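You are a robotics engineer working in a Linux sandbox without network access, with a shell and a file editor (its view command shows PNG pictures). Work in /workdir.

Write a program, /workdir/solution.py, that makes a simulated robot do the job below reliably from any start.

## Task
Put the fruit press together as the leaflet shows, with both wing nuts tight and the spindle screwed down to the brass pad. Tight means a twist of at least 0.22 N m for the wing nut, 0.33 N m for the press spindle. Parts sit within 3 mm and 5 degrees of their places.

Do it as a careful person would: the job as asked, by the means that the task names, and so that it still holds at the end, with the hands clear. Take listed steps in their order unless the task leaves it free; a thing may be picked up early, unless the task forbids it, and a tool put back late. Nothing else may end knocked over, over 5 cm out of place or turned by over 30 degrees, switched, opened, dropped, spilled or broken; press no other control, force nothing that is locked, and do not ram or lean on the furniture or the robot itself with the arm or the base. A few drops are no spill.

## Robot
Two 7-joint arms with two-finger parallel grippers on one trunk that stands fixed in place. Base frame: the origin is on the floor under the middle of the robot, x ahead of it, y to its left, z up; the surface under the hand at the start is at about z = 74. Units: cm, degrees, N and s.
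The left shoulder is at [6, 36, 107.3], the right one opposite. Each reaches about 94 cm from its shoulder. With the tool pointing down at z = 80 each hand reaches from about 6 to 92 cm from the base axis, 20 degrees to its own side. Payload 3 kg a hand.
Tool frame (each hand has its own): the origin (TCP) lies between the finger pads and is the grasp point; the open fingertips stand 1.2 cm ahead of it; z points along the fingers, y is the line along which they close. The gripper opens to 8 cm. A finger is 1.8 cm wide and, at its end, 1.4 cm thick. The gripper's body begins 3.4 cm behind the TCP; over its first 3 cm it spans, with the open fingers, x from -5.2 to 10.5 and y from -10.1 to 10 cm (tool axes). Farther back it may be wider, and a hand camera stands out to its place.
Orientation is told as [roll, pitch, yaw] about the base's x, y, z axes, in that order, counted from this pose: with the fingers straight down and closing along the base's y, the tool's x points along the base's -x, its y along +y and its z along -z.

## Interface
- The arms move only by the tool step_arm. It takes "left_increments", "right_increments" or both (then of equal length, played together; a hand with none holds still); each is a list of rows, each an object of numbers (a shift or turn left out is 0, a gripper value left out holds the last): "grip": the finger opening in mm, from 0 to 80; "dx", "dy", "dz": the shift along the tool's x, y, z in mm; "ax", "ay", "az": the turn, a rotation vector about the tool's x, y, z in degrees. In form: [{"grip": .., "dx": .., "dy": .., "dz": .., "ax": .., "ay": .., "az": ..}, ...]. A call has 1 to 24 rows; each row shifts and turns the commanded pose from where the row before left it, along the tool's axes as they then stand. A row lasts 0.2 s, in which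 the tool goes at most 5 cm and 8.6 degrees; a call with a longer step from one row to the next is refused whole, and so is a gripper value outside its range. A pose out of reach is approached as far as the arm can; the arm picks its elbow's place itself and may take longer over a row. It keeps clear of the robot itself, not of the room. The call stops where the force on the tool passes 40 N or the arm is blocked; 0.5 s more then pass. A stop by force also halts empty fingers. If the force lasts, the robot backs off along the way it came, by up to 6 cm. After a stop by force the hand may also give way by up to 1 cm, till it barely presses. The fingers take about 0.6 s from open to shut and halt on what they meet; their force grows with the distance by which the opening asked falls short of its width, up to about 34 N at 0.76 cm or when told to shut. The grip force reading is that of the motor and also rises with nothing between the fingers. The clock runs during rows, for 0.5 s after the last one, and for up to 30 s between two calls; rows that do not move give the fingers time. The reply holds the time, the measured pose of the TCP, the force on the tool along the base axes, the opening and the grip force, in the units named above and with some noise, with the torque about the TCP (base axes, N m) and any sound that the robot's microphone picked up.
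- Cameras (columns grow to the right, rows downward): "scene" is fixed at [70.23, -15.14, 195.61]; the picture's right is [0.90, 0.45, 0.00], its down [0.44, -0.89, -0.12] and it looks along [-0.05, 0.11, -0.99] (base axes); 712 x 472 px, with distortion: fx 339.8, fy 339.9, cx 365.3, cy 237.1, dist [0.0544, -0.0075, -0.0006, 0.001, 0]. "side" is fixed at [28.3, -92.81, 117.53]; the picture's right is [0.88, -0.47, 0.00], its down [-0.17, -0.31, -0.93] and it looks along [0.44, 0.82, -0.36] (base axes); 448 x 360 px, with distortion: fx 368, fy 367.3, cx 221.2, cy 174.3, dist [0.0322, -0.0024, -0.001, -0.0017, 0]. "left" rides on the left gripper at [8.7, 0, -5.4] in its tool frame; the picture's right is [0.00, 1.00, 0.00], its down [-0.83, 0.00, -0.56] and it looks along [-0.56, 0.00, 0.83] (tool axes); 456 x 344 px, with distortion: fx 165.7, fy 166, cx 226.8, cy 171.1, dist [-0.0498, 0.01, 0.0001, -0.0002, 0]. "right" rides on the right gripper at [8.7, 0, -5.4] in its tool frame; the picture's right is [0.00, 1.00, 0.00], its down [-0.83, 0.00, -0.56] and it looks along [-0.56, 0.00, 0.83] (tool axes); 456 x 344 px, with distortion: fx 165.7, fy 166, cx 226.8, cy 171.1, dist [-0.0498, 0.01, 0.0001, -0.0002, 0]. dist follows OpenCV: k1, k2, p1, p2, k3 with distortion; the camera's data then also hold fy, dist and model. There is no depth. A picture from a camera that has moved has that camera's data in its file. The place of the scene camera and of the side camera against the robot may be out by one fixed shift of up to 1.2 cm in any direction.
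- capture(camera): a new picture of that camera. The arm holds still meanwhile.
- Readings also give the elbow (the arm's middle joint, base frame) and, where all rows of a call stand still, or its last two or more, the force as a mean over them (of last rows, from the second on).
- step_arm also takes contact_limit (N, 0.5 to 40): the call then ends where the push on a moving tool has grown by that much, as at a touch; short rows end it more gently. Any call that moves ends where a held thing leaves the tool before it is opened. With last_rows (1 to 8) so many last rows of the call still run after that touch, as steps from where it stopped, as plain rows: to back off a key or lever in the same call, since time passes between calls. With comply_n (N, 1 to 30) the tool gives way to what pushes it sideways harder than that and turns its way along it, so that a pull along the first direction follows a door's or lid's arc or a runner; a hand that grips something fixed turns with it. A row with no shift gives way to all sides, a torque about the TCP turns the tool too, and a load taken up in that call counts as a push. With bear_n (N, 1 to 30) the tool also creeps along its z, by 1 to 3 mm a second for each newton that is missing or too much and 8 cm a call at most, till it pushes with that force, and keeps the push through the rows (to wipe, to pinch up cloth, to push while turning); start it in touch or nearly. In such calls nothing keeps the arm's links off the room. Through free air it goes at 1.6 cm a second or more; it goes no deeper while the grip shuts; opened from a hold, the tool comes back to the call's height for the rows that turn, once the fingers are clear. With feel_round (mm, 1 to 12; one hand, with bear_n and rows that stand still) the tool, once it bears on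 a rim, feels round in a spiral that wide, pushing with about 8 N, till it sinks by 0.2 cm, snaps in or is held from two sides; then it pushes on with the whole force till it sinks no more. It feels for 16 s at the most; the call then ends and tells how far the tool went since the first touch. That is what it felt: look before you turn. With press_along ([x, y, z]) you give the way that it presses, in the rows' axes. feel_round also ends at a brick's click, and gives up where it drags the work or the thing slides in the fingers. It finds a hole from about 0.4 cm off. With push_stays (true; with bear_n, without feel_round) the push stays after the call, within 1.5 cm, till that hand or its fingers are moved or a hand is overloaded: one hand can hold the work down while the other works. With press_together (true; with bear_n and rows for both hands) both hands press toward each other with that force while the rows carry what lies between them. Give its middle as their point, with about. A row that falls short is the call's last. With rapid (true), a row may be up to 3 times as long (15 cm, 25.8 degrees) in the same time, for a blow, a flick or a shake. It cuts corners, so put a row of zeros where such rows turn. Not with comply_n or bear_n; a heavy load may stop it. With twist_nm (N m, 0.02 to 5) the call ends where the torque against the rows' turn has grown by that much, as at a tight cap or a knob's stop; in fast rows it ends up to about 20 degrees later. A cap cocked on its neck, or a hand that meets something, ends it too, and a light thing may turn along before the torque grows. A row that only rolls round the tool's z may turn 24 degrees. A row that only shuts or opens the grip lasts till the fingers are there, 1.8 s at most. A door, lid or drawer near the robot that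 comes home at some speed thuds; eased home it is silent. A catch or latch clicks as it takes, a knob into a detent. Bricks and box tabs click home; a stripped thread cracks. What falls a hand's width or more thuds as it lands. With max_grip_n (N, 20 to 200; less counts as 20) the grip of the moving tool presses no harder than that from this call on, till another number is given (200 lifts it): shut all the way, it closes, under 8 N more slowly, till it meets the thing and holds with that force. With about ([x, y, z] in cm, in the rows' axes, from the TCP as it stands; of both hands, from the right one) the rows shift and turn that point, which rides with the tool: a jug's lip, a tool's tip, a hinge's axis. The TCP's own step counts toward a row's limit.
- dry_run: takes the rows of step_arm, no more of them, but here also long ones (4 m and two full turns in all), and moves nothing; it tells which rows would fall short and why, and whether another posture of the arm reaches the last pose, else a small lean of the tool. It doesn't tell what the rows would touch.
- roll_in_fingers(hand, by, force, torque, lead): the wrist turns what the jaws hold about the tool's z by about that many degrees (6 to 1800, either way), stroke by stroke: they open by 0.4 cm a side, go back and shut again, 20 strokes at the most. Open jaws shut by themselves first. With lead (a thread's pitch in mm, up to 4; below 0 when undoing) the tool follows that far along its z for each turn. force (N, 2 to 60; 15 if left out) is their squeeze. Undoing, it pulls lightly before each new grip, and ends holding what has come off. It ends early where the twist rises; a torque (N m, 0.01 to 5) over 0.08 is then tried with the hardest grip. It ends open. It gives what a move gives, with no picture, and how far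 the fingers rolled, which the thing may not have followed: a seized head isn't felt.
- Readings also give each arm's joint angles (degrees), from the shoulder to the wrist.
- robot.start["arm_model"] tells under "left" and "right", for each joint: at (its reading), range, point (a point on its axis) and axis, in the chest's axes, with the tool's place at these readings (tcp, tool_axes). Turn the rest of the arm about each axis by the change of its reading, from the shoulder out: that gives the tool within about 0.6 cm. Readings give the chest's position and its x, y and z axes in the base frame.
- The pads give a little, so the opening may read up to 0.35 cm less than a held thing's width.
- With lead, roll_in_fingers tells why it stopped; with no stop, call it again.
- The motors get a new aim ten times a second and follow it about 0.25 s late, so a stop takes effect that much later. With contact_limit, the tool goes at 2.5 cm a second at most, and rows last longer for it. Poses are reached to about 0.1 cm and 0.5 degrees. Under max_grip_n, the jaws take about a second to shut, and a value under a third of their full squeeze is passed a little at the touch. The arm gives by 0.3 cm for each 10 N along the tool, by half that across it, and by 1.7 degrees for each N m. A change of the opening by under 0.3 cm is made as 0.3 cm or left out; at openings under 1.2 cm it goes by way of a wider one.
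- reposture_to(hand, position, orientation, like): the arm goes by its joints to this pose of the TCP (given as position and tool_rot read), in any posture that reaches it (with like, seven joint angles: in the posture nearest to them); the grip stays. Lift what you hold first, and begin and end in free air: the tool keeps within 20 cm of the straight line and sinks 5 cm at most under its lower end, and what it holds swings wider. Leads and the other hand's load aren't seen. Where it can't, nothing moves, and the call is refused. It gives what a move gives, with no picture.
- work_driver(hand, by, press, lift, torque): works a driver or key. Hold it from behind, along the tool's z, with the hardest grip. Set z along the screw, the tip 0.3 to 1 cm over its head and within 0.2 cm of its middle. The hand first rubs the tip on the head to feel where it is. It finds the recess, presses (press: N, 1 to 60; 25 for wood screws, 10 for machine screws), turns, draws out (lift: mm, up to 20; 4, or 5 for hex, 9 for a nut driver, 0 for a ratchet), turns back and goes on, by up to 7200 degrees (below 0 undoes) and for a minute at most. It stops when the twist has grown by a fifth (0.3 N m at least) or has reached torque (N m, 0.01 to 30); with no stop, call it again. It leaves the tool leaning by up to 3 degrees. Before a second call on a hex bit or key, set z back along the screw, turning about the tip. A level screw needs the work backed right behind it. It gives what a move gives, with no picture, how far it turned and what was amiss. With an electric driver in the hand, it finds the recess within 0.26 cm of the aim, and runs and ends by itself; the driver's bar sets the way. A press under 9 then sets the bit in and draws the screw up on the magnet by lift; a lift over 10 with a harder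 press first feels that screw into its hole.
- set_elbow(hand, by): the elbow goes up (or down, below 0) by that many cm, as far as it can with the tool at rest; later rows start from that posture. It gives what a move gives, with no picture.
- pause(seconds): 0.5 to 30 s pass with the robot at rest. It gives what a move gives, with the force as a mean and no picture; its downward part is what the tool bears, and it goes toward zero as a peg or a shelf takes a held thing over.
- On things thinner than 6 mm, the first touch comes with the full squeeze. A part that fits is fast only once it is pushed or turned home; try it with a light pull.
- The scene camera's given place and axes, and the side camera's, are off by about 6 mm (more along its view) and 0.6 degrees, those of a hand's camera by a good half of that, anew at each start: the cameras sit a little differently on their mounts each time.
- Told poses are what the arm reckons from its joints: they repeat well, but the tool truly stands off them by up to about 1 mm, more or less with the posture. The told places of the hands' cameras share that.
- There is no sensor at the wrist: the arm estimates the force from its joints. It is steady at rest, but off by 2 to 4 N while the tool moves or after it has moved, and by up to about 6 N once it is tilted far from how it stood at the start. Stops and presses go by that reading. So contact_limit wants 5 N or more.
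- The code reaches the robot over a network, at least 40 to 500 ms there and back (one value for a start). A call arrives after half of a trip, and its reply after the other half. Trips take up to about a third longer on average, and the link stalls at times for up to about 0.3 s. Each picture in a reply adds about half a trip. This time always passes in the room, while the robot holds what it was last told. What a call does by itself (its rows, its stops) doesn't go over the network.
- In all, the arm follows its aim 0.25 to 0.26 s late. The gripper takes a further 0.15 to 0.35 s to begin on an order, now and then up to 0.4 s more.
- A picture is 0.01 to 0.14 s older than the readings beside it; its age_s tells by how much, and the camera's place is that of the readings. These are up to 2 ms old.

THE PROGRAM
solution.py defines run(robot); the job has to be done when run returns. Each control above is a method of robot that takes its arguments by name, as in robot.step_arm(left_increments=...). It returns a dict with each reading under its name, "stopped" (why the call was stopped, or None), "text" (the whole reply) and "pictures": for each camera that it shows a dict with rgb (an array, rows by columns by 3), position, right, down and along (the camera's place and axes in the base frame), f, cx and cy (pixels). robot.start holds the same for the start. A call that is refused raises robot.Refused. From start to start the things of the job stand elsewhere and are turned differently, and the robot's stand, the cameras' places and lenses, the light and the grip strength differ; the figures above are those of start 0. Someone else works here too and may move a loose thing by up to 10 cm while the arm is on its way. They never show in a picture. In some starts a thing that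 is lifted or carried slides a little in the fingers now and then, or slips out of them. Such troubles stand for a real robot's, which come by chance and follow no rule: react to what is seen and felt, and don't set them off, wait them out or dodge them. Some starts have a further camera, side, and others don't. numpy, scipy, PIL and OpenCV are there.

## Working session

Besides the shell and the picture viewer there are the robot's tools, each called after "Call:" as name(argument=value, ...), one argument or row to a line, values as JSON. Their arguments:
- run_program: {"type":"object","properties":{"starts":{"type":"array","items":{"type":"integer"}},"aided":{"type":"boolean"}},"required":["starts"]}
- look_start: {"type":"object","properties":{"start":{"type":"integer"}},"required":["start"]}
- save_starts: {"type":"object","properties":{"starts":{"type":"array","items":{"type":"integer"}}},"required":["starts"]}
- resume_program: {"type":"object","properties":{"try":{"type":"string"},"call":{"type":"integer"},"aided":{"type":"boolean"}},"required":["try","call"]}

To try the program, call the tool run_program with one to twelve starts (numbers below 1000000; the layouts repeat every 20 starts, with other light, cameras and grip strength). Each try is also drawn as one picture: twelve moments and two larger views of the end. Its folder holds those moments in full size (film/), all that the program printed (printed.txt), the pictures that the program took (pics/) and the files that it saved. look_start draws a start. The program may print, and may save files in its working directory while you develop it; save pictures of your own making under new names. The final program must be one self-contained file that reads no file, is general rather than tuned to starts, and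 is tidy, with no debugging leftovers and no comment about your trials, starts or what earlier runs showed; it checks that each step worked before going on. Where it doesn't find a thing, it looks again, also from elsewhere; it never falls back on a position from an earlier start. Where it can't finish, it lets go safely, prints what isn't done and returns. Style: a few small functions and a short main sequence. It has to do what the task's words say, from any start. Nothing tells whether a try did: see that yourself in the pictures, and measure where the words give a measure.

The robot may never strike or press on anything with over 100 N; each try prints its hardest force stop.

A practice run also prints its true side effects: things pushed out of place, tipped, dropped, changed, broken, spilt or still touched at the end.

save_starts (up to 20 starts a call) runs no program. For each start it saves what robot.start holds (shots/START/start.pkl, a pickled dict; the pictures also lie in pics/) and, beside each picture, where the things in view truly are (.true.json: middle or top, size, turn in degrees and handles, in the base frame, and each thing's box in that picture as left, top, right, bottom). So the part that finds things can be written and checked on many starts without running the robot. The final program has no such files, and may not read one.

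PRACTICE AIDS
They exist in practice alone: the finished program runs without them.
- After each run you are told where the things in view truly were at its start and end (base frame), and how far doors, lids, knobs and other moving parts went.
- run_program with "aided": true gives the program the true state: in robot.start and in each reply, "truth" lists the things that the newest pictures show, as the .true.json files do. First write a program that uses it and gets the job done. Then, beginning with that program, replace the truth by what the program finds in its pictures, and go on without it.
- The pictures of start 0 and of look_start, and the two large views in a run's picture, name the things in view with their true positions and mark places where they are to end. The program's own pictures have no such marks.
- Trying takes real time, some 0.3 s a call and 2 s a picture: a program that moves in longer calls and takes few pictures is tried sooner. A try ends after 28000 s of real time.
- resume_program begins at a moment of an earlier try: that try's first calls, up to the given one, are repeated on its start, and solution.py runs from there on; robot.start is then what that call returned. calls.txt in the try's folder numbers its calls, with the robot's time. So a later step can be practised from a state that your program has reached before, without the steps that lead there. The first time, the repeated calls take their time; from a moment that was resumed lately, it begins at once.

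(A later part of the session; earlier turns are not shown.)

```bash
cd /workdir; ls -la src tmp | head -80; wc src/*; cat build.sh
```

```text
src:
total 108
drwxr-xr-x  2 agent agent  4096 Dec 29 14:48 .
drwxr-xr-x 10 agent agent  4096 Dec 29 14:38 ..
-rw-r--r--  1 agent agent 10868 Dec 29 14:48 a_geom.py
-rw-r--r--  1 agent agent  6918 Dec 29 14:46 b_view.py
-rw-r--r--  1 agent agent  6238 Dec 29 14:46 b_wplan.py
-rw-r--r--  1 agent agent  3996 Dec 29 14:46 b_xcloud.py
-rw-r--r--  1 agent agent  6184 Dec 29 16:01 c_arm.py
-rw-r--r--  1 agent agent 18063 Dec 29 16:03 d_bench.py
-rw-r--r--  1 agent agent  3475 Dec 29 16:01 dev.py
-rw-r--r--  1 agent agent 14707 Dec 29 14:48 e_hands.py
-rw-r--r--  1 agent agent  4560 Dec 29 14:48 f_screw.py
-rw-r--r--  1 agent agent  8669 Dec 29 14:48 g_job.py

tmp:
total 53364
drwxr-xr-x  2 agent agent     4096 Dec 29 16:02 .
drwxr-xr-x 10 agent agent     4096 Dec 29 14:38 ..
-rw-r--r--  1 agent agent 50002552 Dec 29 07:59 FR.pkl
-rw-r--r--  1 agent agent  1238456 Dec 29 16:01 a.png
-rw-r--r--  1 agent agent  1382821 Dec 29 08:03 b.png
-rw-r--r--  1 agent agent   880569 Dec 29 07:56 c.png
-rw-r--r--  1 agent agent     1275 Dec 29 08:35 c1.py
-rw-r--r--  1 agent agent       82 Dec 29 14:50 cfg.py
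-rw-r--r--  1 agent agent     1270 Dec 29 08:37 d1.py
-rw-r--r--  1 agent agent     1047 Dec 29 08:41 d2.py
-rw-r--r--  1 agent agent      913 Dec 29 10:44 d3.py
-rw-r--r--  1 agent agent     1870 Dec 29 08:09 e1.py
-rw-r--r--  1 agent agent     1873 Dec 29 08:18 e2.py
-rw-r--r--  1 agent agent     4488 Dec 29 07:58 efit.py
-rw-r--r--  1 agent agent     1421 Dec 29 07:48 geo.py
-rw-r--r--  1 agent agent      562 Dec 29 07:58 heL.pkl
-rw-r--r--  1 agent agent      246 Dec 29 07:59 heR.pkl
-rw-r--r--  1 agent agent     1526 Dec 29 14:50 inj.py
-rw-r--r--  1 agent agent      964 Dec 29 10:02 k1.py
-rw-r--r--  1 agent agent      508 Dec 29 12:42 k2.py
-rw-r--r--  1 agent agent      766 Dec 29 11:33 l1.py
-rw-r--r--  1 agent agent    27669 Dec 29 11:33 layouts.pkl
-rw-r--r--  1 agent agent     1710 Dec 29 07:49 lib0.py
-rw-r--r--  1 agent agent     1182 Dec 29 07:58 m1.py
-rw-r--r--  1 agent agent     1108 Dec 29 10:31 m10.py
-rw-r--r--  1 agent agent     1450 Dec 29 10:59 m11.py
-rw-r--r--  1 agent agent     1780 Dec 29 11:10 m11b.py
-rw-r--r--  1 agent agent      896 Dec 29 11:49 m12.py
-rw-r--r--  1 agent agent     1057 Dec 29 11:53 m13.py
-rw-r--r--  1 agent agent     1481 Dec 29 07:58 m2.py
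-rw-r--r--  1 agent agent     3124 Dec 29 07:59 m3.py
-rw-r--r--  1 agent agent     2175 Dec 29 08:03 m4.py
-rw-r--r--  1 agent agent     1634 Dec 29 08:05 m5.py
-rw-r--r--  1 agent agent      468 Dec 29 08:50 m6.py
-rw-r--r--  1 agent agent      625 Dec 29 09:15 m7.py
-rw-r--r--  1 agent agent      502 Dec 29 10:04 m8.py
-rw-r--r--  1 agent agent     1576 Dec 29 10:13 m9.py
-rw-r--r--  1 agent agent      643 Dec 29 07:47 mont.py
-rw-r--r--  1 agent agent      617 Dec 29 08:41 n1.py
-rw-r--r--  1 agent agent   886720 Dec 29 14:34 o.png
-rw-r--r--  1 agent agent      831 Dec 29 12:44 p1.py
-rw-r--r--  1 agent agent      532 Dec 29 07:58 pan.pkl
-rw-r--r--  1 agent agent      821 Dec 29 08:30 r1.py
-rw-r--r--  1 agent agent     1664 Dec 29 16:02 sl.py
-rw-r--r--  1 agent agent      479 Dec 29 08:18 st5.py
-rw-r--r--  1 agent agent      716 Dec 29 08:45 sv.py
-rw-r--r--  1 agent agent     1050 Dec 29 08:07 t0.py
-rw-r--r--  1 agent agent     2297 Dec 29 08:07 t1.py
-rw-r--r--  1 agent agent     1208 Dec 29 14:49 t2.py
-rw-r--r--  1 agent agent      740 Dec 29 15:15 t3.py
-rw-r--r--  1 agent agent      366 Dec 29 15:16 t4.py
-rw-r--r--  1 agent agent      762 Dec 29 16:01 t5.py
-rw-r--r--  1 agent agent      778 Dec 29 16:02 t6.py
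-rw-r--r--  1 agent agent      338 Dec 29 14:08 when.py
-rw-r--r--  1 agent agent      908 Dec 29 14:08 x1.py
-rw-r--r--  1 agent agent     1740 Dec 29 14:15 x2.py
-rw-r--r--  1 agent agent      659 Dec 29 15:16 x3.py
-rw-r--r--  1 agent agent     1820 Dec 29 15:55 x4.py
  264  1397 10868 src/a_geom.py
  125   907  6918 src/b_view.py
  107   778  6238 src/b_wplan.py
   68   444  3996 src/b_xcloud.py
  130   719  6184 src/c_arm.py
  330  2142 18063 src/d_bench.py
   53   209  3475 src/dev.py
  297  2002 14707 src/e_hands.py
   91   603  4560 src/f_screw.py
  189   975  8669 src/g_job.py
 1654 10176 83678 total
#!/bin/bash
# usage: build.sh [state] exp.py
cd /workdir; cat src/[a-g]_*.py src/dev.py "$@" > solution.py; python3 -m py_compile solution.py
```

```bash
cd /workdir; cat src/a_*.py src/c_*.py
```

```text
import collections
import contextlib
import copy
import functools
import heapq
import itertools

import cv2
import numpy as np
from scipy.ndimage import map_coordinates
from scipy.spatial import cKDTree
from scipy.spatial.transform import Rotation


# ---------------------------------------------------------------- poses (cm, degrees)

def frame(at=(0, 0, 0), yaw=0.0, pitch=0.0, roll=0.0):
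    pose = np.eye(4)
    pose[:3, :3] = Rotation.from_euler("xyz", [roll, pitch, yaw], degrees=True).as_matrix()
    pose[:3, 3] = at
    return pose


def shift(x=0.0, y=0.0, z=0.0):
    pose = np.eye(4)
    pose[:3, 3] = x, y, z
    return pose


def nudge(six):
    """The pose that a shift and a rotation vector describe."""
    pose = shift(*six[:3])
    pose[:3, :3] = cv2.Rodrigues(np.radians(np.array(six[3:6], float)))[0]
    return pose


def up(pose, height):
    return shift(z=height) @ pose


def offset(a, b):
    """Shift and rotation vector from pose a to pose b, in the axes of a."""
    step = inv(a) @ b
    return np.r_[step[:3, 3], Rotation.from_matrix(step[:3, :3]).as_rotvec(degrees=True)]


def carry(pose, points):
    return np.asarray(points, float) @ pose[:3, :3].T + pose[:3, 3]


def heading(pose):
    return np.degrees(np.arctan2(pose[1, 0], pose[0, 0]))


def lean(pose):
    return np.degrees(np.arccos(np.clip(pose[2, 2], -1, 1)))


def level(pose):
    return frame(pose[:3, 3], heading(pose))


def apart(a, b):
    return norm(a[:3, 3] - b[:3, 3])


def wrap(angle, period=360.0):
    return (angle + period / 2) % period - period / 2


def polar(radius, angle, z=0.0):
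    return np.array([radius * np.cos(np.radians(angle)), radius * np.sin(np.radians(angle)), z])


inv, norm = np.linalg.inv, np.linalg.norm
DOWN = np.diag([-1.0, 1.0, -1.0, 1.0])


def tool(at, yaw=0.0, pitch=0.0):
    """A hand that points down; a positive pitch raises its camera."""
    return frame(at, yaw, pitch) @ DOWN


# ---------------------------------------------------------------- solids

def line(a, b, gap=0.3):
    """Points and directions along a straight edge, clear of its ends."""
    length = norm(np.subtract(b, a))
    trim = min(0.25, 0.3 * length) / length
    along = np.linspace(trim, 1 - trim, max(3, int(length / gap)))[:, None]
    return np.hstack([a + along * np.subtract(b, a), np.subtract(b, a) / length + 0 * along])


def circle(radius, at=(0, 0, 0), gap=0.3):
    angle = np.linspace(0, 2 * np.pi, max(20, int(2 * np.pi * radius / gap)), endpoint=False)
    c, s = np.cos(angle), np.sin(angle)
    return np.c_[at + radius * np.c_[c, s, 0 * c], -s, c, 0 * c]


def rectangle(x, y, pose):
    corners = carry(pose, np.array([(-1, -1, 0), (1, -1, 0), (1, 1, 0), (-1, 1, 0)]) * [x / 2, y / 2, 0])
    return np.vstack([line(corners[k - 1], corners[k]) for k in range(4)])


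def slab(start, way, half):
    """Where rays enter and leave the layers between -half and half."""
    way = np.where(abs(way) < 1e-9, 1e-9, way)
    a, b = (-half - start) / way, (half - start) / way
    return np.minimum(a, b), np.maximum(a, b)


def outside(excess):
    return norm(np.maximum(excess, 0), axis=1) + np.minimum(excess.max(1), 0)


class Box:
    def __init__(self, x, y, z, pose=np.eye(4)):
        spans = np.sort(np.array([s if np.ndim(s) else (-s / 2, s / 2) for s in (x, y, z)], float))
        self.pose = pose @ shift(*spans.mean(1))
        self.back = inv(self.pose)
        self.half = np.diff(spans)[:, 0] / 2

    def skin(self):
        axes = [np.linspace(-h, h, 2 + int(2 * h / 0.9)) for h in self.half]
        grid = np.stack(np.meshgrid(*axes), -1).reshape(-1, 3)
        return grid[(abs(grid) > self.half - 1e-6).any(1)]

    def distance(self, points):
        return outside(abs(points) - self.half)

    def hides(self, points, eye, grow):
        enter, leave = slab(points, eye - points, self.half + grow)
        return np.maximum(enter.max(1), 0) < np.minimum(leave.min(1), 1)

    def outline(self, eye):
        edges = [np.zeros((0, 6))]
        for k, a, b in itertools.product(range(3), (-1, 1), (-1, 1)):
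            i, j = (k + 1) % 3, (k + 2) % 3
            if (a * eye[i] > self.half[i]) != (b * eye[j] > self.half[j]):
                ends = np.tile(self.half, (2, 1))
                ends[:, i], ends[:, j], ends[0, k] = a * self.half[i], b * self.half[j], -self.half[k]
                edges.append(line(*ends))
        return np.vstack(edges)


class Tube:
    def __init__(self, radius, z, bore=0.0, pose=np.eye(4)):
        self.pose = pose @ shift(z=np.mean(z))
        self.back = inv(self.pose)
        self.radius, self.bore, self.half = radius, bore, (z[1] - z[0]) / 2

    def skin(self):
        levels = np.linspace(-self.half, self.half, 2 + int(2 * self.half / 0.9))
        return np.vstack([circle(r, (0, 0, z), 0.9)[:, :3] for z in levels for r in {self.radius, self.bore or self.radius}])

    def distance(self, points):
        r = norm(points[:, :2], axis=1)
        radial = np.maximum(r - self.radius, self.bore - r) if self.bore else r - self.radius
        return outside(np.c_[radial, abs(points[:, 2]) - self.half])

    def hides(self, points, eye, grow):
        way = eye - points
        a = (way[:, :2] ** 2).sum(1) + 1e-12
        middle = -(points[:, :2] * way[:, :2]).sum(1) / a
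        miss = ((points[:, :2] + middle[:, None] * way[:, :2]) ** 2).sum(1)
        outer, inner = (np.sqrt(np.maximum(max(r, 0) ** 2 - miss, 0) / a) for r in (self.radius + grow, self.bore - grow))
        enter, leave = slab(points[:, 2], way[:, 2], self.half + grow)
        enter, leave = np.maximum(np.maximum(enter, 0), middle - outer), np.minimum(np.minimum(leave, 1), middle + outer)
        return (enter < leave) & ~((enter > middle - inner) & (leave < middle + inner))

    def outline(self, eye):
        edges = [np.zeros((0, 6))]
        for end, (radius, side) in itertools.product((-1, 1), ((self.radius, 1), (self.bore, -1))):
            if radius:
                rim = circle(radius, (0, 0, end * self.half))
                wall_seen = side * ((eye - rim[:, :3])[:, :2] * rim[:, :2]).sum(1) > 0
                edges.append(rim[wall_seen != (end * eye[2] > self.half)])
        if norm(eye[:2]) > self.radius:
            for side in (-1, 1):
                angle = np.degrees(np.arctan2(eye[1], eye[0]) + side * np.arccos(self.radius / norm(eye[:2])))
                edges.append(line(polar(self.radius, angle, -self.half), polar(self.radius, angle, self.half)))
        return np.vstack(edges)


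class Shape:
    """Solids, and the rims of the dark holes in their upper faces."""

    def __init__(self, solids, holes=(), drawn=None):
        self.solids, self.drawn = solids, solids[:drawn]
        self.holes = np.vstack([np.zeros((0, 6)), *holes])
        self.skin = np.vstack([carry(s.pose, s.skin()) for s in solids])
        self.low, self.high = self.skin.min(0), self.skin.max(0)
        self.middle = (self.low + self.high) / 2

    def distance(self, points):
        return np.min([s.distance(carry(s.back, points)) for s in self.solids], axis=0)

    def hides(self, points, eye, grow):
        return np.any([s.hides(carry(s.back, points), carry(s.back, eye), grow) for s in self.solids], axis=0)

    def edges(self, eye):
        """The edges seen from an eye: rows of point, direction and a flag for the rim of a hole."""
        facing = eye[2] - self.holes[:, 2] > 0.15 * norm(eye - self.holes[:, :3], axis=1)
        rows = [np.c_[self.holes, np.ones(len(self.holes))][facing]]
        for solid in self.drawn:
            edge = solid.outline(carry(solid.back, eye))
            rows.append(np.c_[carry(solid.pose, edge[:, :3]), edge[:, 3:] @ solid.pose[:3, :3].T, np.zeros(len(edge))])
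        rows = np.vstack(rows)
        return rows[~self.hides(rows[:, :3], eye, -0.02)]


def joined(parts):
    """One shape from several (shape, pose) pairs."""
    solids, holes = [], []
    for shape, pose in parts:
        holes.append(np.c_[carry(pose, shape.holes[:, :3]), shape.holes[:, 3:] @ pose[:3, :3].T])
        for solid in map(copy.copy, shape.drawn):
            solid.pose, solid.back = pose @ solid.pose, inv(pose @ solid.pose)
            solids.append(solid)
    return Shape(solids, holes)


# ---------------------------------------------------------------- the parts, each with its origin under its middle

TABLE = 74.0
ROD, FLOOR, SHOULDER, ROD_TOP = 9.2, 3.0, 15.2, 17.8
RODS = [shift(x=side * ROD) for side in (1, -1)]
SOCKETS = [frame(polar(6.0, angle, 0.4), angle - 90) for angle in range(15, 360, 30)]
SLOTS = [shift(4.6 * (k - 2.5), row, 0.6) for row in (3, -3) for k in range(6)]
ACROSS = frame(roll=90)

PAN = Shape([Tube(11.97, (2.5, 4.38), 11.5)]
            + [Tube(0.7, (FLOOR + 3, SHOULDER), pose=rod) for rod in RODS]
            + [Tube(0.4, (SHOULDER, ROD_TOP), pose=rod) for rod in RODS]
            + [Tube(0.7, (FLOOR, FLOOR + 3), pose=rod) for rod in RODS] + [Tube(11.5, (2.4, FLOOR))], drawn=5)
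RIM, POSTS = Shape(PAN.solids[:1]), Shape(PAN.solids[1:5])
TIPS = Shape([Tube(0.76, (SHOULDER - 0.11, SHOULDER - 0.1), pose=rod) for rod in RODS] + PAN.solids[3:5], drawn=2)
RING = Shape([Tube(7.24, (0, 2.0), 5.08)] + [Tube(1.4, (0, 0.8), 0.8, rod) for rod in RODS],
             [rectangle(2.48, 1.08, socket @ shift(z=1.6)) for socket in SOCKETS])
RACK = Shape([Box(27.9, 10.0, (0, 2.6))])
STAVE = Shape([Box(2.4, 1.0, (0, 10.0))])
HOOP = Shape([Tube(7.14, (0, 1.43), 5.05)])
RAM = Shape([Tube(4.81, (0, 1.78)), Tube(1.9, (1.8, 10.8))], [circle(1.24, (0, 0, 10.8), 0.2)])
PAD = Shape([Tube(1.16, (0, 1.58))])
BAR = Shape([Box(22.0, 3.2, (0, 1.6))],
            [circle(0.7, (0, 0, 1.6), 0.15)] + [circle(0.47, (side * ROD, 0, 1.6)) for side in (1, -1)])
NUT = Shape([Tube(0.9, (0, 1.2))] + [Box((side * 0.9, side * 2.0), 0.4, (0.3, 2.05)) for side in (1, -1)],
            [circle(0.41, (0, 0, 1.2))], drawn=0)
BLOCK = Shape([Box(6.0, 6.0, (0, 3.6))], [circle(0.8, (0, 0, 3.6), 0.15)])
SPINDLE = Shape([Tube(0.72, (-4.93, 4.93), pose=shift(z=7.55) @ ACROSS), Tube(1.19, (6.5, 8.57)), Tube(0.66, (0.6, 6.5)),
                 Tube(0.5, (0, 0.6))])
LYING = frame((7.52, 0, 0.59), pitch=-84.8)
LEAFLET = Shape([Box((0, 1), 42, (0, 33), frame(pitch=28)), Box((0, 16), 42, (0, 0.5))])

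PALM = Shape([Box(4.4, 20.4, (-7, -3.4)), Box(6.4, 20.4, (-11.5, -7)), Box((-5.2, -2), 3.2, (-8.6, -4.2)),
              Box((7.8, 11.3), 2.8, (-8.2, -4.2)), Box((2, 8), 1.2, (-9.5, -6.5)), Tube(4.5, (-22, -11.5)),
              Box((-2, 7), (-9, 0), (-16, -11.5)), Tube(5.5, (-29, -22))])


@functools.lru_cache
def fingers(opening):
    layers = ((1.8, 0, 1.4, -0.7, 1.2), (2.1, 0.6, 2.2, -1.9, -0.7), (2.1, 0.6, 2.7, -3.5, -1.9))
    return Shape([Box(width, (side * (opening / 2 + inner), side * (opening / 2 + outer)), (back, front))
                  for side in (1, -1) for width, inner, outer, back, front in layers])


# ---------------------------------------------------------------- the arms

class Setback(Exception):
    """A step did not go as planned."""


class NoWay(Setback):
    """An arm cannot take a thing from where it is to where it should go."""


class Arm:
    def __init__(self, robot, side):
        self.robot, self.side, self.skew = robot, side, np.eye(4)
        self.sign = 1 if side == "left" else -1
        self.shoulder = np.add(robot.start["chest position"], (6, 36 * self.sign, 0))
        self.read(robot.start)
        self.aim, self.settled = self.pose.copy(), 1
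        self.load, self.held, self.busy, self.calibrated = None, None, True, False

    def read(self, reply):
        self.reply = reply
        roll, pitch, yaw = reply[self.side + "_tool_rot"]
        self.pose = frame(reply[self.side + "_position"], yaw, pitch, roll) @ DOWN
        self.opening = reply[self.side + "_opening"]
        self.force = np.array(reply[self.side + "_ft_force"], float)
        self.torque = np.array(reply[self.side + "_torque"], float)

    def send(self, rows, **options):
        """Plays rows and keeps track of the commanded pose. Tells why they stopped, or None."""
        for first in range(0, len(rows), 24):
            batch = rows[first:first + 24]
            self.read(self.robot.step_arm(**{self.side + "_increments": batch}, **options))
            for row in batch:
                six = np.array([row.get(key, 0.0) for key in ("dx", "dy", "dz", "ax", "ay", "az")])
                self.aim = self.aim @ nudge(six / [10, 10, 10, 1, 1, 1])
            miss = offset(self.aim, self.pose)
            if self.reply["stopped"] or norm(miss[:3]) > 1.5 or norm(miss[3:]) > 5:
                self.aim, self.settled = self.pose.copy(), 1
            if self.reply["stopped"]: show(self, "  STOP")  # dev
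            if self.load and self.opening < 0.3:
                raise Setback(f"the {self.load.name} has slipped out of the fingers")
            if self.reply["stopped"]:
                return self.reply["stopped"]
        return None

    def rows(self, poses):
        rows, last = [], self.aim
        for pose in poses:
            six = offset(last, pose) * [10, 10, 10, 1, 1, 1]
            rows.append(dict(zip(("dx", "dy", "dz", "ax", "ay", "az"), map(float, six))))
            last = pose
        return rows

    def azimuth(self, pose):
        way = pose[:3, 3] - self.shoulder
        return np.degrees(np.arctan2(way[1], way[0]))

    def angles(self, pose):
        """Roll, pitch and yaw, with the yaw in the turn that the wrist can take."""
        angles = Rotation.from_matrix((pose @ DOWN)[:3, :3]).as_euler("xyz", degrees=True)
        middle = self.azimuth(pose) - 45 * self.sign
        return np.r_[angles[:2], middle + wrap(angles[2] - middle)]

    def stretch(self, pose):
        """How far the wrist has to be from the shoulder, less what the arm can span."""
        way = carry(inv(pose), self.shoulder) + (0, 0, 20.7)
        return np.hypot(norm(way[:2]) - 8.8, way[2]) - 71.9

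    def twist(self, pose):
        """How far the wrist is turned from the middle of its range."""
        return wrap(heading(pose @ DOWN) - self.azimuth(pose) + 45 * self.sign)

    def within_reach(self, pose, spare=2.5):
        while self.stretch(pose) > -spare and norm(pose[:2, 3] - self.shoulder[:2]) > 30:
            pose = shift(*polar(-0.5, self.azimuth(pose))) @ pose
        return pose

    def reaches(self, poses):
        """Asks the robot whether the hand could pass through these poses."""
        steps = [step for a, b in zip((self.aim, *poses), poses) for step in self.path(a, b)[::-12][::-1]]
        try:
            reply = self.robot.dry_run(**{self.side + "_increments": self.rows(steps[-24:])})
        except self.robot.Refused:
            return True
        if any("would fall short" in key for key in reply): print("dry", reply["text"][:300])  # dev
        return not any("would fall short" in key for key in reply)

    def path(self, start, end, pace=4.0):
        """Poses along a straight line, eased at both ends."""
        a, b = self.angles(start), self.angles(end)
        if norm(offset(start, end)[3:]) < 25:
            b = a + wrap(b - a)
        count = max(norm(end[:3, 3] - start[:3, 3]) / pace, abs(b - a).sum() / 8.3)
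        weights = np.ones(1) if count < 0.5 else np.r_[0.5, np.ones(max(0, int(np.ceil(count)) - 1)), 0.5]
        return [frame(start[:3, 3] + s * (end[:3, 3] - start[:3, 3]), *(a + s * (b - a))[::-1]) @ DOWN
                for s in np.cumsum(weights) / weights.sum()]

    def move(self, *poses, pace=4.0, grip=None, **options):
        steps = [step for a, b in zip((self.aim, *poses), poses) for step in self.path(a, b, pace)]
        rows = self.rows(steps)
        if grip is not None:
            rows[0]["grip"] = float(10 * grip)
        return self.send(rows, **options)

    def go(self, *poses, pace=4.0, grip=None):
        """A move through free air."""
        stopped = self.move(*poses, pace=pace, grip=grip)
        miss = offset(poses[-1], self.pose)
        if stopped or norm(miss[:3]) > 0.6 or norm(miss[3:]) > 2.5:
            print(self.reply["text"][:600], miss)  # dev
            raise Setback(f"the {self.side} hand did not arrive ({stopped or 'out of reach'})")
        self.settled = min(self.settled + 1, 8)
        self.aim = self.aim @ nudge(offset(self.aim, self.pose) / self.settled)

    def raise_elbow(self):
        """Undoes the elbow's slow drift to the side, which would wind the shoulder up to its end."""
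        _, lift, swivel = self.reply[self.side + "_joint angles"][:3]
        if abs(swivel) > 20 and abs(lift) > 12 and lean(self.pose @ DOWN) < 35 and not self.load:
            self.read(self.robot.set_elbow(hand=self.side, by=20))
            self.aim, self.settled = self.pose.copy(), 1
            print("  elbow", lift, swivel, self.reply[self.side + "_joint angles"][:3])  # dev

    def grip(self, opening, **options):
        self.send([{"grip": float(10 * opening)}], **options)

    def look(self):
        self.send([{}])
        return View(self.robot.capture(camera=self.side)["pictures"][self.side], self)
```

```bash
cd /workdir; cat src/b_view.py src/b_wplan.py src/b_xcloud.py
```

```text
# ---------------------------------------------------------------- pictures

MOUNT = np.array([[0, -0.8273, -0.5618, 8.65], [1, 0, 0, 0], [0, -0.5618, 0.8273, -5.35], [0, 0, 0, 1.0]])


class View:
    """One picture, with the camera that took it."""

    def __init__(self, picture, arm=None):
        self.arm, self.told = arm, np.eye(4)
        self.raw = picture, arm and (arm.pose.copy(), arm.opening, arm.side)  # dev
        axes = np.array([picture[key] for key in ("right", "down", "along")], float).T
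        self.told[:3, :3], self.told[:3, 3] = Rotation.from_matrix(axes).as_matrix(), picture["position"]
        self.focal = np.array([picture["f"], picture.get("fy", picture["f"])])
        self.centre = np.array([picture["cx"], picture["cy"]])
        self.dist = np.array(picture.get("dist", np.zeros(5)), float)
        self.rgb = np.asarray(picture["rgb"], np.float32)
        self.soft = cv2.GaussianBlur(self.rgb, (0, 0), 0.5)
        self.light = cv2.GaussianBlur((self.rgb / 255) ** 2.2, (0, 0), 0.5)
        self.hand = arm.pose.copy() if arm else None
        self.jaws = fingers(arm.opening) if arm else None

    @property
    def camera(self):
        return self.told @ self.arm.skew if self.arm else self.told

    def pixels(self, points, camera=None):
        seen = carry(inv(self.camera if camera is None else camera), points)
        x, y = (seen[:, :2] / np.maximum(seen[:, 2:], 0.5)).T
        r, (k1, k2, p1, p2, k3) = np.minimum(x * x + y * y, 4.0), self.dist
        gain = 1 + r * (k1 + r * (k2 + r * k3))
        bent = np.c_[x * gain + 2 * p1 * x * y + p2 * (r + 2 * x * x), y * gain + p1 * (r + 2 * y * y) + 2 * p2 * x * y]
        return bent * self.focal + self.centre

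    def shows(self, points, others=()):
        """Which points lie in the picture, behind neither the hand nor the other (shape, pose) pairs."""
        eye, pixels = self.camera[:3, 3], self.pixels(points)
        shown = ((pixels > 4) & (pixels < np.array(self.rgb.shape[1::-1]) - 5)).all(1)
        shown &= carry(inv(self.camera), points)[:, 2] > 1
        if self.arm:
            way = carry(inv(self.hand), points) - carry(inv(self.hand), eye)
            shown &= way[:, 2] > -0.36 * way[:, 0]
            others = [*others, (self.jaws, self.hand)]
        for shape, pose in others:
            shown &= ~shape.hides(carry(inv(pose), points), carry(inv(pose), eye), 0.15)
        return shown

    def profiles(self, image, pixels, normals, steps):
        side = np.c_[-normals[:, 1], normals[:, 0]]
        spots = (pixels[:, None, None] + steps[:, None, None] * normals[:, None, None]
                 + np.array([-0.8, 0, 0.8])[:, None] * side[:, None, None])
        return np.stack([map_coordinates(image[..., k], [spots[..., 1], spots[..., 0]], order=1, mode="nearest").mean(2)
                         for k in range(3)], -1)

    def snap(self, pixels, normals, dark, reach):
        """How far along its normal each point's nearest clear edge lies, and how strong it is."""
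        steps = np.arange(-reach - 1.25, reach + 1.3, 0.25)
        profile = self.profiles(self.soft, pixels, normals, steps)
        change = profile[:, 6:] - profile[:, :-6]
        bright = (profile[:, 6:] + profile[:, :-6]).mean(2) / 2
        slope = np.where(dark[:, None], change.sum(2) / np.sqrt(3), norm(change, axis=2)) * np.sqrt(100 / (bright + 20))
        peak = (slope[:, 1:-1] >= slope[:, :-2]) & (slope[:, 1:-1] >= slope[:, 2:])
        score = np.where(peak, slope[:, 1:-1] * np.exp(-0.5 * (steps[4:-4] / reach) ** 2), 0)
        found = steps[4:-4][score.argmax(1)]
        steps = np.arange(-1.75, 1.8, 0.25)
        profile = self.profiles(self.light, pixels + found[:, None] * normals, normals, steps)
        slope = (np.diff(profile, axis=1) * (profile[:, -4] - profile[:, 3])[:, None]).sum(2)
        slope = np.maximum(slope - 0.3 * slope.max(1, keepdims=True), 0) + 1e-12
        return found + slope @ (steps[1:] - 0.125) / slope.sum(1), score.max(1)

    def match(self, shape, pose, reach, others):
        """The shape's visible edge points, their normals in the picture, and where and how clearly they show."""
        edges = shape.edges(carry(inv(pose), self.camera[:3, 3]))
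        edges = edges[self.shows(carry(pose, edges[:, :3]), others)]
        pixels = self.pixels(carry(pose, edges[:, :3]))
        along = self.pixels(carry(pose, edges[:, :3] + 0.01 * edges[:, 3:6])) - pixels
        normals = np.c_[-along[:, 1], along[:, 0]] / norm(along, axis=1)[:, None]
        found, strength = self.snap(pixels, normals, edges[:, 6] > 0, reach)
        weight = np.clip((strength - 6) / 20, 0, 1) * np.where(edges[:, 6] > 0, 1.5, 1.0)
        return edges[:, :3], normals, pixels + found[:, None] * normals, weight


def solve(misfit, weight, start, spread, tolerance):
    """Robust Gauss-Newton steps, with the unknowns drawn toward zero within their spread."""
    x, free = start.copy(), np.flatnonzero(spread)
    error = misfit(x)
    slope = np.stack([(misfit(x + 1e-3 * np.eye(len(x))[k]) - error) / 1e-3 for k in free], 1)
    for widen in (3, 2, 1, 1, 1):
        now = error + slope @ (x - start)[free]
        trust = weight / (1 + (now / (tolerance * widen)) ** 2) / (2.5 * tolerance) ** 2
        stiffness = slope.T * trust @ slope + np.diag(spread[free] ** -2.0)
        x[free] -= np.linalg.solve(stiffness, slope.T @ (trust * now) + x[free] / spread[free] ** 2)
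    return x


STANDING = (1.5, 1.5, 0.04, 0, 0, 10)
SKEW = (0.4, 0.4, 0.4, 0.5, 0.5, 0.5)


def fit(shape, guess, views, spread=STANDING, reach=5, others=(), calibrate=False, pivot=None):
    """The pose at which the shape's edges meet those in the views, and the share of them that does.
    The spread counts in the axes of the pivot. With calibrate, the camera's error on its mount is found as well."""
    arm, x = views[0].arm, np.zeros(12)
    pivot = guess if pivot is None else pivot
    rest = inv(pivot) @ guess
    spread = np.r_[spread, np.multiply(SKEW, calibrate)].astype(float)
    if calibrate:
        x[6:] = offset(np.eye(4), arm.skew)
    for radius in [*np.geomspace(reach, 1.5, 2 + int(reach / 1.3)), 1.5]:
        matches = [view.match(shape, pivot @ nudge(x) @ rest, radius, others) for view in views]
        weight = np.concatenate([match[3] for match in matches])
        if (weight > 0).sum() < 8:
            return guess, 0.0

        def misfit(x):
            pose, skew = pivot @ nudge(x) @ rest, nudge(x[6:])
            return np.concatenate([((view.pixels(carry(pose, points), view.told @ skew if calibrate else None) - found) * normals).sum(1)
                                   for view, (points, normals, found, _) in zip(views, matches)])

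        x = solve(misfit, weight, x, spread, max(0.25, radius / 5))
        if calibrate:
            arm.skew = nudge(x[6:])
    return pivot @ nudge(x) @ rest, np.mean((abs(misfit(x)) < 0.8) & (weight > 0.1))


# ---------------------------------------------------------------- finding things by their colours

CELL = 1 / 3


def ramp(value, low, high):
    return np.clip((value - low) / (high - low), 0, 1)


def table_colour(view):
    grid = np.mgrid[25:105:1.5, -65:65:1.5, TABLE:TABLE + 1].reshape(3, -1).T
    u, v = view.pixels(grid[view.shows(grid)]).astype(int).T
    colours = np.vstack([view.soft[v, u], view.soft[-8, ::40]])
    grey = colours[(np.ptp(colours, axis=1) < 0.2 * colours.max(1)) & (colours.max(1) > 90)]
    return np.median(grey if len(grey) else colours, axis=0)


def tones(rgb, table):
    """How much each cell looks like each of the materials."""
    r, g, b = np.moveaxis(np.log((rgb + 8) / (table + 8)), -1, 0).astype(np.float32)
    red, brass = ramp(r - 2 * g + b, 0.2, 0.45), ramp(g - b - 1.6 * (r - g), 0.1, 0.28)
    wood = ramp(g - b, 0.05, 0.12) * ramp(r - g, 0.03, 0.08) * (1 - red) * (1 - brass)
    tinted = np.maximum(np.maximum(red, brass), wood)
    around = cv2.medianBlur(np.clip(160 + 100 * g, 0, 255).astype(np.uint8), 19) / np.float32(100) - 1.6
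    odd = ramp(abs(g - around), 0.05, 0.25)
    return dict(red=red, brass=brass, wood=wood, oak=wood * ramp(r - b, 0.3, 0.4), tinted=tinted, steel=odd * (1 - tinted),
                pale=np.maximum(wood * ramp(r, -0.2, 0), ramp(r, 0.1, 0.25) * ramp(r - b, 0.03, 0.1) * (1 - red)),
                hole=ramp(cv2.morphologyEx(g, cv2.MORPH_BLACKHAT, cv2.getStructuringElement(cv2.MORPH_ELLIPSE, (5, 5))), 0.05, 0.5),
                dark=ramp(-r, 0.35, 0.65) * (1 - ramp(r - g, 0.12, 0.25)),
                bare=(1 - odd) * (1 - tinted) * (1 - ramp(abs(g + 0.05), 0.25, 0.45)) * (1 - ramp(g - r, 0.05, 0.12)))


class Plan:
    """What several views show of a stretch of the table, as seen from straight above at any height."""

    def __init__(self, views, middle, half):
        self.views, self.layers = [(view, table_colour(view)) for view in views], {}
        self.corner = np.subtract(middle[:2], half)
        self.count = (2 * np.broadcast_to(half, 2)).astype(int)

    def layer(self, z):
        if z not in self.layers:
            grid = np.mgrid[:self.count[0], :self.count[1], :1].reshape(3, -1).T + np.r_[self.corner + CELL, TABLE + z]
            sums, total = {}, 1e-6
            for view, table in self.views:
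                way = view.camera[:3, 3] - grid
                weight = view.shows(grid) * np.maximum(way[:, 2], 0) ** 2 / norm(way, axis=1) ** 4 * 1e3
                maps = np.c_[view.pixels(grid), weight].reshape(*self.count, 3).astype(np.float32)
                maps[..., 2] = cv2.erode(maps[..., 2], np.ones((2, 2)))
                u, v, weight = cv2.split(cv2.resize(maps, None, fx=3, fy=3))
                for name, tone in tones(cv2.remap(view.soft, u, v, cv2.INTER_LINEAR, borderMode=cv2.BORDER_REPLICATE), table).items():
                    sums[name] = sums.get(name, 0) + weight * tone
                total = total + weight
            self.layers[z] = {name: value / total for name, value in sums.items()}
        return self.layers[z]

    def score(self, marks, yaw):
        total = 0
        for tone, z, weight, points in marks:
            cells = np.round(carry(frame(yaw=yaw), points[:, :3])[:, :2] / CELL).astype(int)
            size = abs(cells).max()
            kernel = np.zeros((2 * size + 1,) * 2, np.float32)
            np.add.at(kernel, tuple((cells + size).T), weight / len(cells))
            total = total + cv2.filter2D(self.layer(z)[tone], -1, kernel, borderType=cv2.BORDER_CONSTANT)
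        return total

    def best(self, marks, yaws, avoid=()):
        """The place on the table where the marks fit best, clear of the points to avoid, and its score."""
        scores = np.array([self.score(marks, yaw) for yaw in yaws])
        cells = np.moveaxis(np.indices(scores.shape[1:]), 0, -1) * CELL + self.corner
        if len(avoid):
            scores[:, cKDTree(np.array(avoid)[:, :2]).query(cells, distance_upper_bound=2)[0] < 1.2] = -1
        k, i, j = np.unravel_index(scores.argmax(), scores.shape)
        return frame((*cells[i, j], TABLE), yaws[k]), scores.max()


def rounds(*radii, at=(0, 0, 0)):
    return np.vstack([circle(radius, at, 0.7) for radius in radii])


def frames(*sizes):
    return np.vstack([rectangle(x, y, np.eye(4)) for x, y in sizes])


EYES = np.vstack([rounds(1.1, at=rod[:3, 3]) for rod in RODS])
FIGURES = {5.5: (2.9, (16, 4, -12)), 14.1: (7.5, (15.6, 5.5, -5, -15.2)), 22.4: (11.9, (15.6, 5.5, -5, -15.2))}
MARKS = {
    "leaflet": [("tinted", z, weight, np.vstack([rounds(*radii, at=(x, y, 0)) for y in row]))
                for z, (x, row) in FIGURES.items() for weight, radii in ((0.5, (0.5, 1.2)), (-0.5, (5,)))],
    "pan": [("red", 3.6, 1, rounds(9.3, 10.3, 11.3)), ("red", 3.6, -1, rounds(13.2))],
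    "ring": [("dark", 1.6, 0.7, rounds(5.6, 6.7)), ("dark", 0.8, 0.3, EYES), ("dark", 1.6, -1, rounds(2, 3.5, 11.8))],
    "rack": [("wood", 2.6, 1, frames((26.5, 8.6), (24, 2))), ("wood", 2.6, -0.6, frames((31, 12.5)))],
    "hoop": [("red", 1.6, 1, rounds(5.7, 6.5)), ("red", 1.6, -1, rounds(2, 4, 8.2))],
    "ram": [("wood", 1.6, 0.8, rounds(2.5, 4.2)), ("wood", 10.8, 0.2, rounds(1.5)), ("wood", 1.6, -0.8, rounds(6, 7)),
            ("dark", 3.6, -0.3, rounds(0.3))],
    "pad": [("brass", 1.6, 1, rounds(0.3, 0.7)), ("tinted", 0.8, -1, rounds(2.2, 2.8))],
    "bar": [("red", 1.6, 1, frames((21, 2.2))), ("red", 1.6, -1, frames((24, 5.4)))],
    "block": [("pale", 3.6, 0.7, frames((4.8, 4.8), (3.4, 3.4))), ("pale", 3.6, -0.4, rounds(0.3)), ("bare", 1.6, 0.3, frames((9, 9))),
              ("pale", 3.6, -0.3, frames((7.6, 7.6))), ("bare", 3.6, -0.4, rounds(0.3))],
    "spindle": [("dark", 1.6, 0.7, frames((0.6, 8.6))), ("steel", 0.8, 0.3, line((2, 0, 0), (7, 0, 0))),
                ("dark", 1.6, -0.7, frames((4.4, 12))), ("steel", 0.8, -0.3, line((-3, 0, 0), (-7, 0, 0)))],
    "nut": [("steel", 1.2, 0.3, rounds(0.7)), ("steel", 1.6, 0.2, line((-2, 0, 0), (2, 0, 0))), ("hole", 1.2, 0.4, rounds(0.1)),
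            ("hole", 1.2, -0.4, rounds(0.8)), ("bare", 1.2, 0.3, rounds(2.7, 3.3)), ("tinted", 1.2, -1, rounds(0.7, 1.6)),
            ("steel", 1.2, -0.6, rounds(2.7, 3.3)), ("dark", 1.2, -0.6, rounds(2.7))],
}


# ---------------------------------------------------------------- finding a thing that lies anyhow

CUBE, CUBES = 0.4, (90, 90, 56)


class Cloud:
    """How much each small cube over a stretch of the table looks like a thing of that shape and tone.
    What the other things hide counts neither way, and what those of a like colour explain counts little."""

    def __init__(self, views, shape, tone, others, alike, middle):
        self.corner, self.shape, self.random = np.r_[middle[:2] - 18, TABLE - 1.4], shape, np.random.default_rng(0)
        cubes = np.indices(CUBES).reshape(3, -1).T * CUBE + self.corner
        votes = np.array([map_coordinates(tones(view.soft, table_colour(view))[tone], view.pixels(cubes).T[::-1], order=0)
                          for view in views])
        likely = (votes.sum(0) > 1.3) & (cubes[:, 2] > TABLE)
        self.cubes, total, count = cubes[likely], 0, 0
        for view, vote in zip(views, votes[:, likely]):
            eye, shown = view.camera[:3, 3], view.shows(self.cubes, others)
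            behind = eye + (self.cubes - eye) * (eye[2] - TABLE) / np.maximum(eye[2] - self.cubes[:, 2:], 0.1)
            total, count = total + shown * (vote * np.where(view.shows(behind, alike), 2, 1.15) - 1), count + shown
        self.values = np.where(count > 0, total / np.maximum(count, len(views) / 2), -0.5)
        self.volume = np.full(CUBES, -1.0)
        self.volume[likely.reshape(CUBES)] = self.values
        points = self.random.uniform(shape.low - 1.5, shape.high + 1.5, (20000, 3))
        depth = shape.distance(points)
        self.core, self.shell = points[depth < -0.1][:120], points[(depth > 0.9) & (depth < 1.5)][:120]

    def scores(self, poses):
        """For each pose, how well the cloud fills the shape and leaves its surroundings free."""
        def values(points):
            cells = (poses[:, :3, :3] @ points.T + poses[:, :3, 3:] - self.corner[:, None]) / CUBE
            return map_coordinates(self.volume, cells.swapaxes(0, 1), order=1, cval=-0.3)

        return values(self.core).mean(1) - np.maximum(values(self.shell), 0).mean(1)

    def shaken(self, poses, size):
        """The poses, each turned and shifted at random about a point of the shape."""
        steps, pivots = np.tile(np.eye(4), (len(poses), 1, 1)), self.random.choice(self.core, len(poses))
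        steps[:, :3, :3] = Rotation.from_rotvec(self.random.normal(0, 0.25 * size, (len(poses), 3))).as_matrix()
        steps[:, :3, 3] = pivots - (steps[:, :3, :3] @ pivots[..., None])[..., 0] + self.random.normal(0, 0.5 * size, pivots.shape)
        return poses @ steps

    def candidates(self, steepest, count=10):
        """Poses that fit the cloud well, differ from each other and lean by no more than that angle."""
        def rated(poses):
            return np.where(poses[:, 2, 2] >= np.cos(np.radians(steepest)), self.scores(poses), -np.inf)

        if not len(self.values) or self.values.max() < 0.2:
            return []
        weights, poses = np.maximum(self.values, 0) ** 2, np.tile(np.eye(4), (8000, 1, 1))
        poses[:, :3, :3] = Rotation.from_quat(self.random.normal(size=(len(poses), 4))).as_matrix()
        poses[:, :3, 3] = (self.random.choice(self.cubes, len(poses), p=weights / weights.sum())
                           - (poses[:, :3, :3] @ self.random.choice(self.core, len(poses))[..., None])[..., 0])
        poses = poses[np.argsort(-rated(poses))[:200]]
        scores = rated(poses)
        for size in np.geomspace(1.5, 0.15, 150):
            tried = self.shaken(poses, size)
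            new = rated(tried)
            poses, scores = np.where((new > scores)[:, None, None], tried, poses), np.maximum(new, scores)
        found = []
        for pose in poses[np.argsort(-scores)]:
            if all(self.shape.distance(carry(inv(other) @ pose, self.shape.skin)).max() > 0.35 for other in found):
                found.append(pose)
            if len(found) == count:
                break
        return found
```

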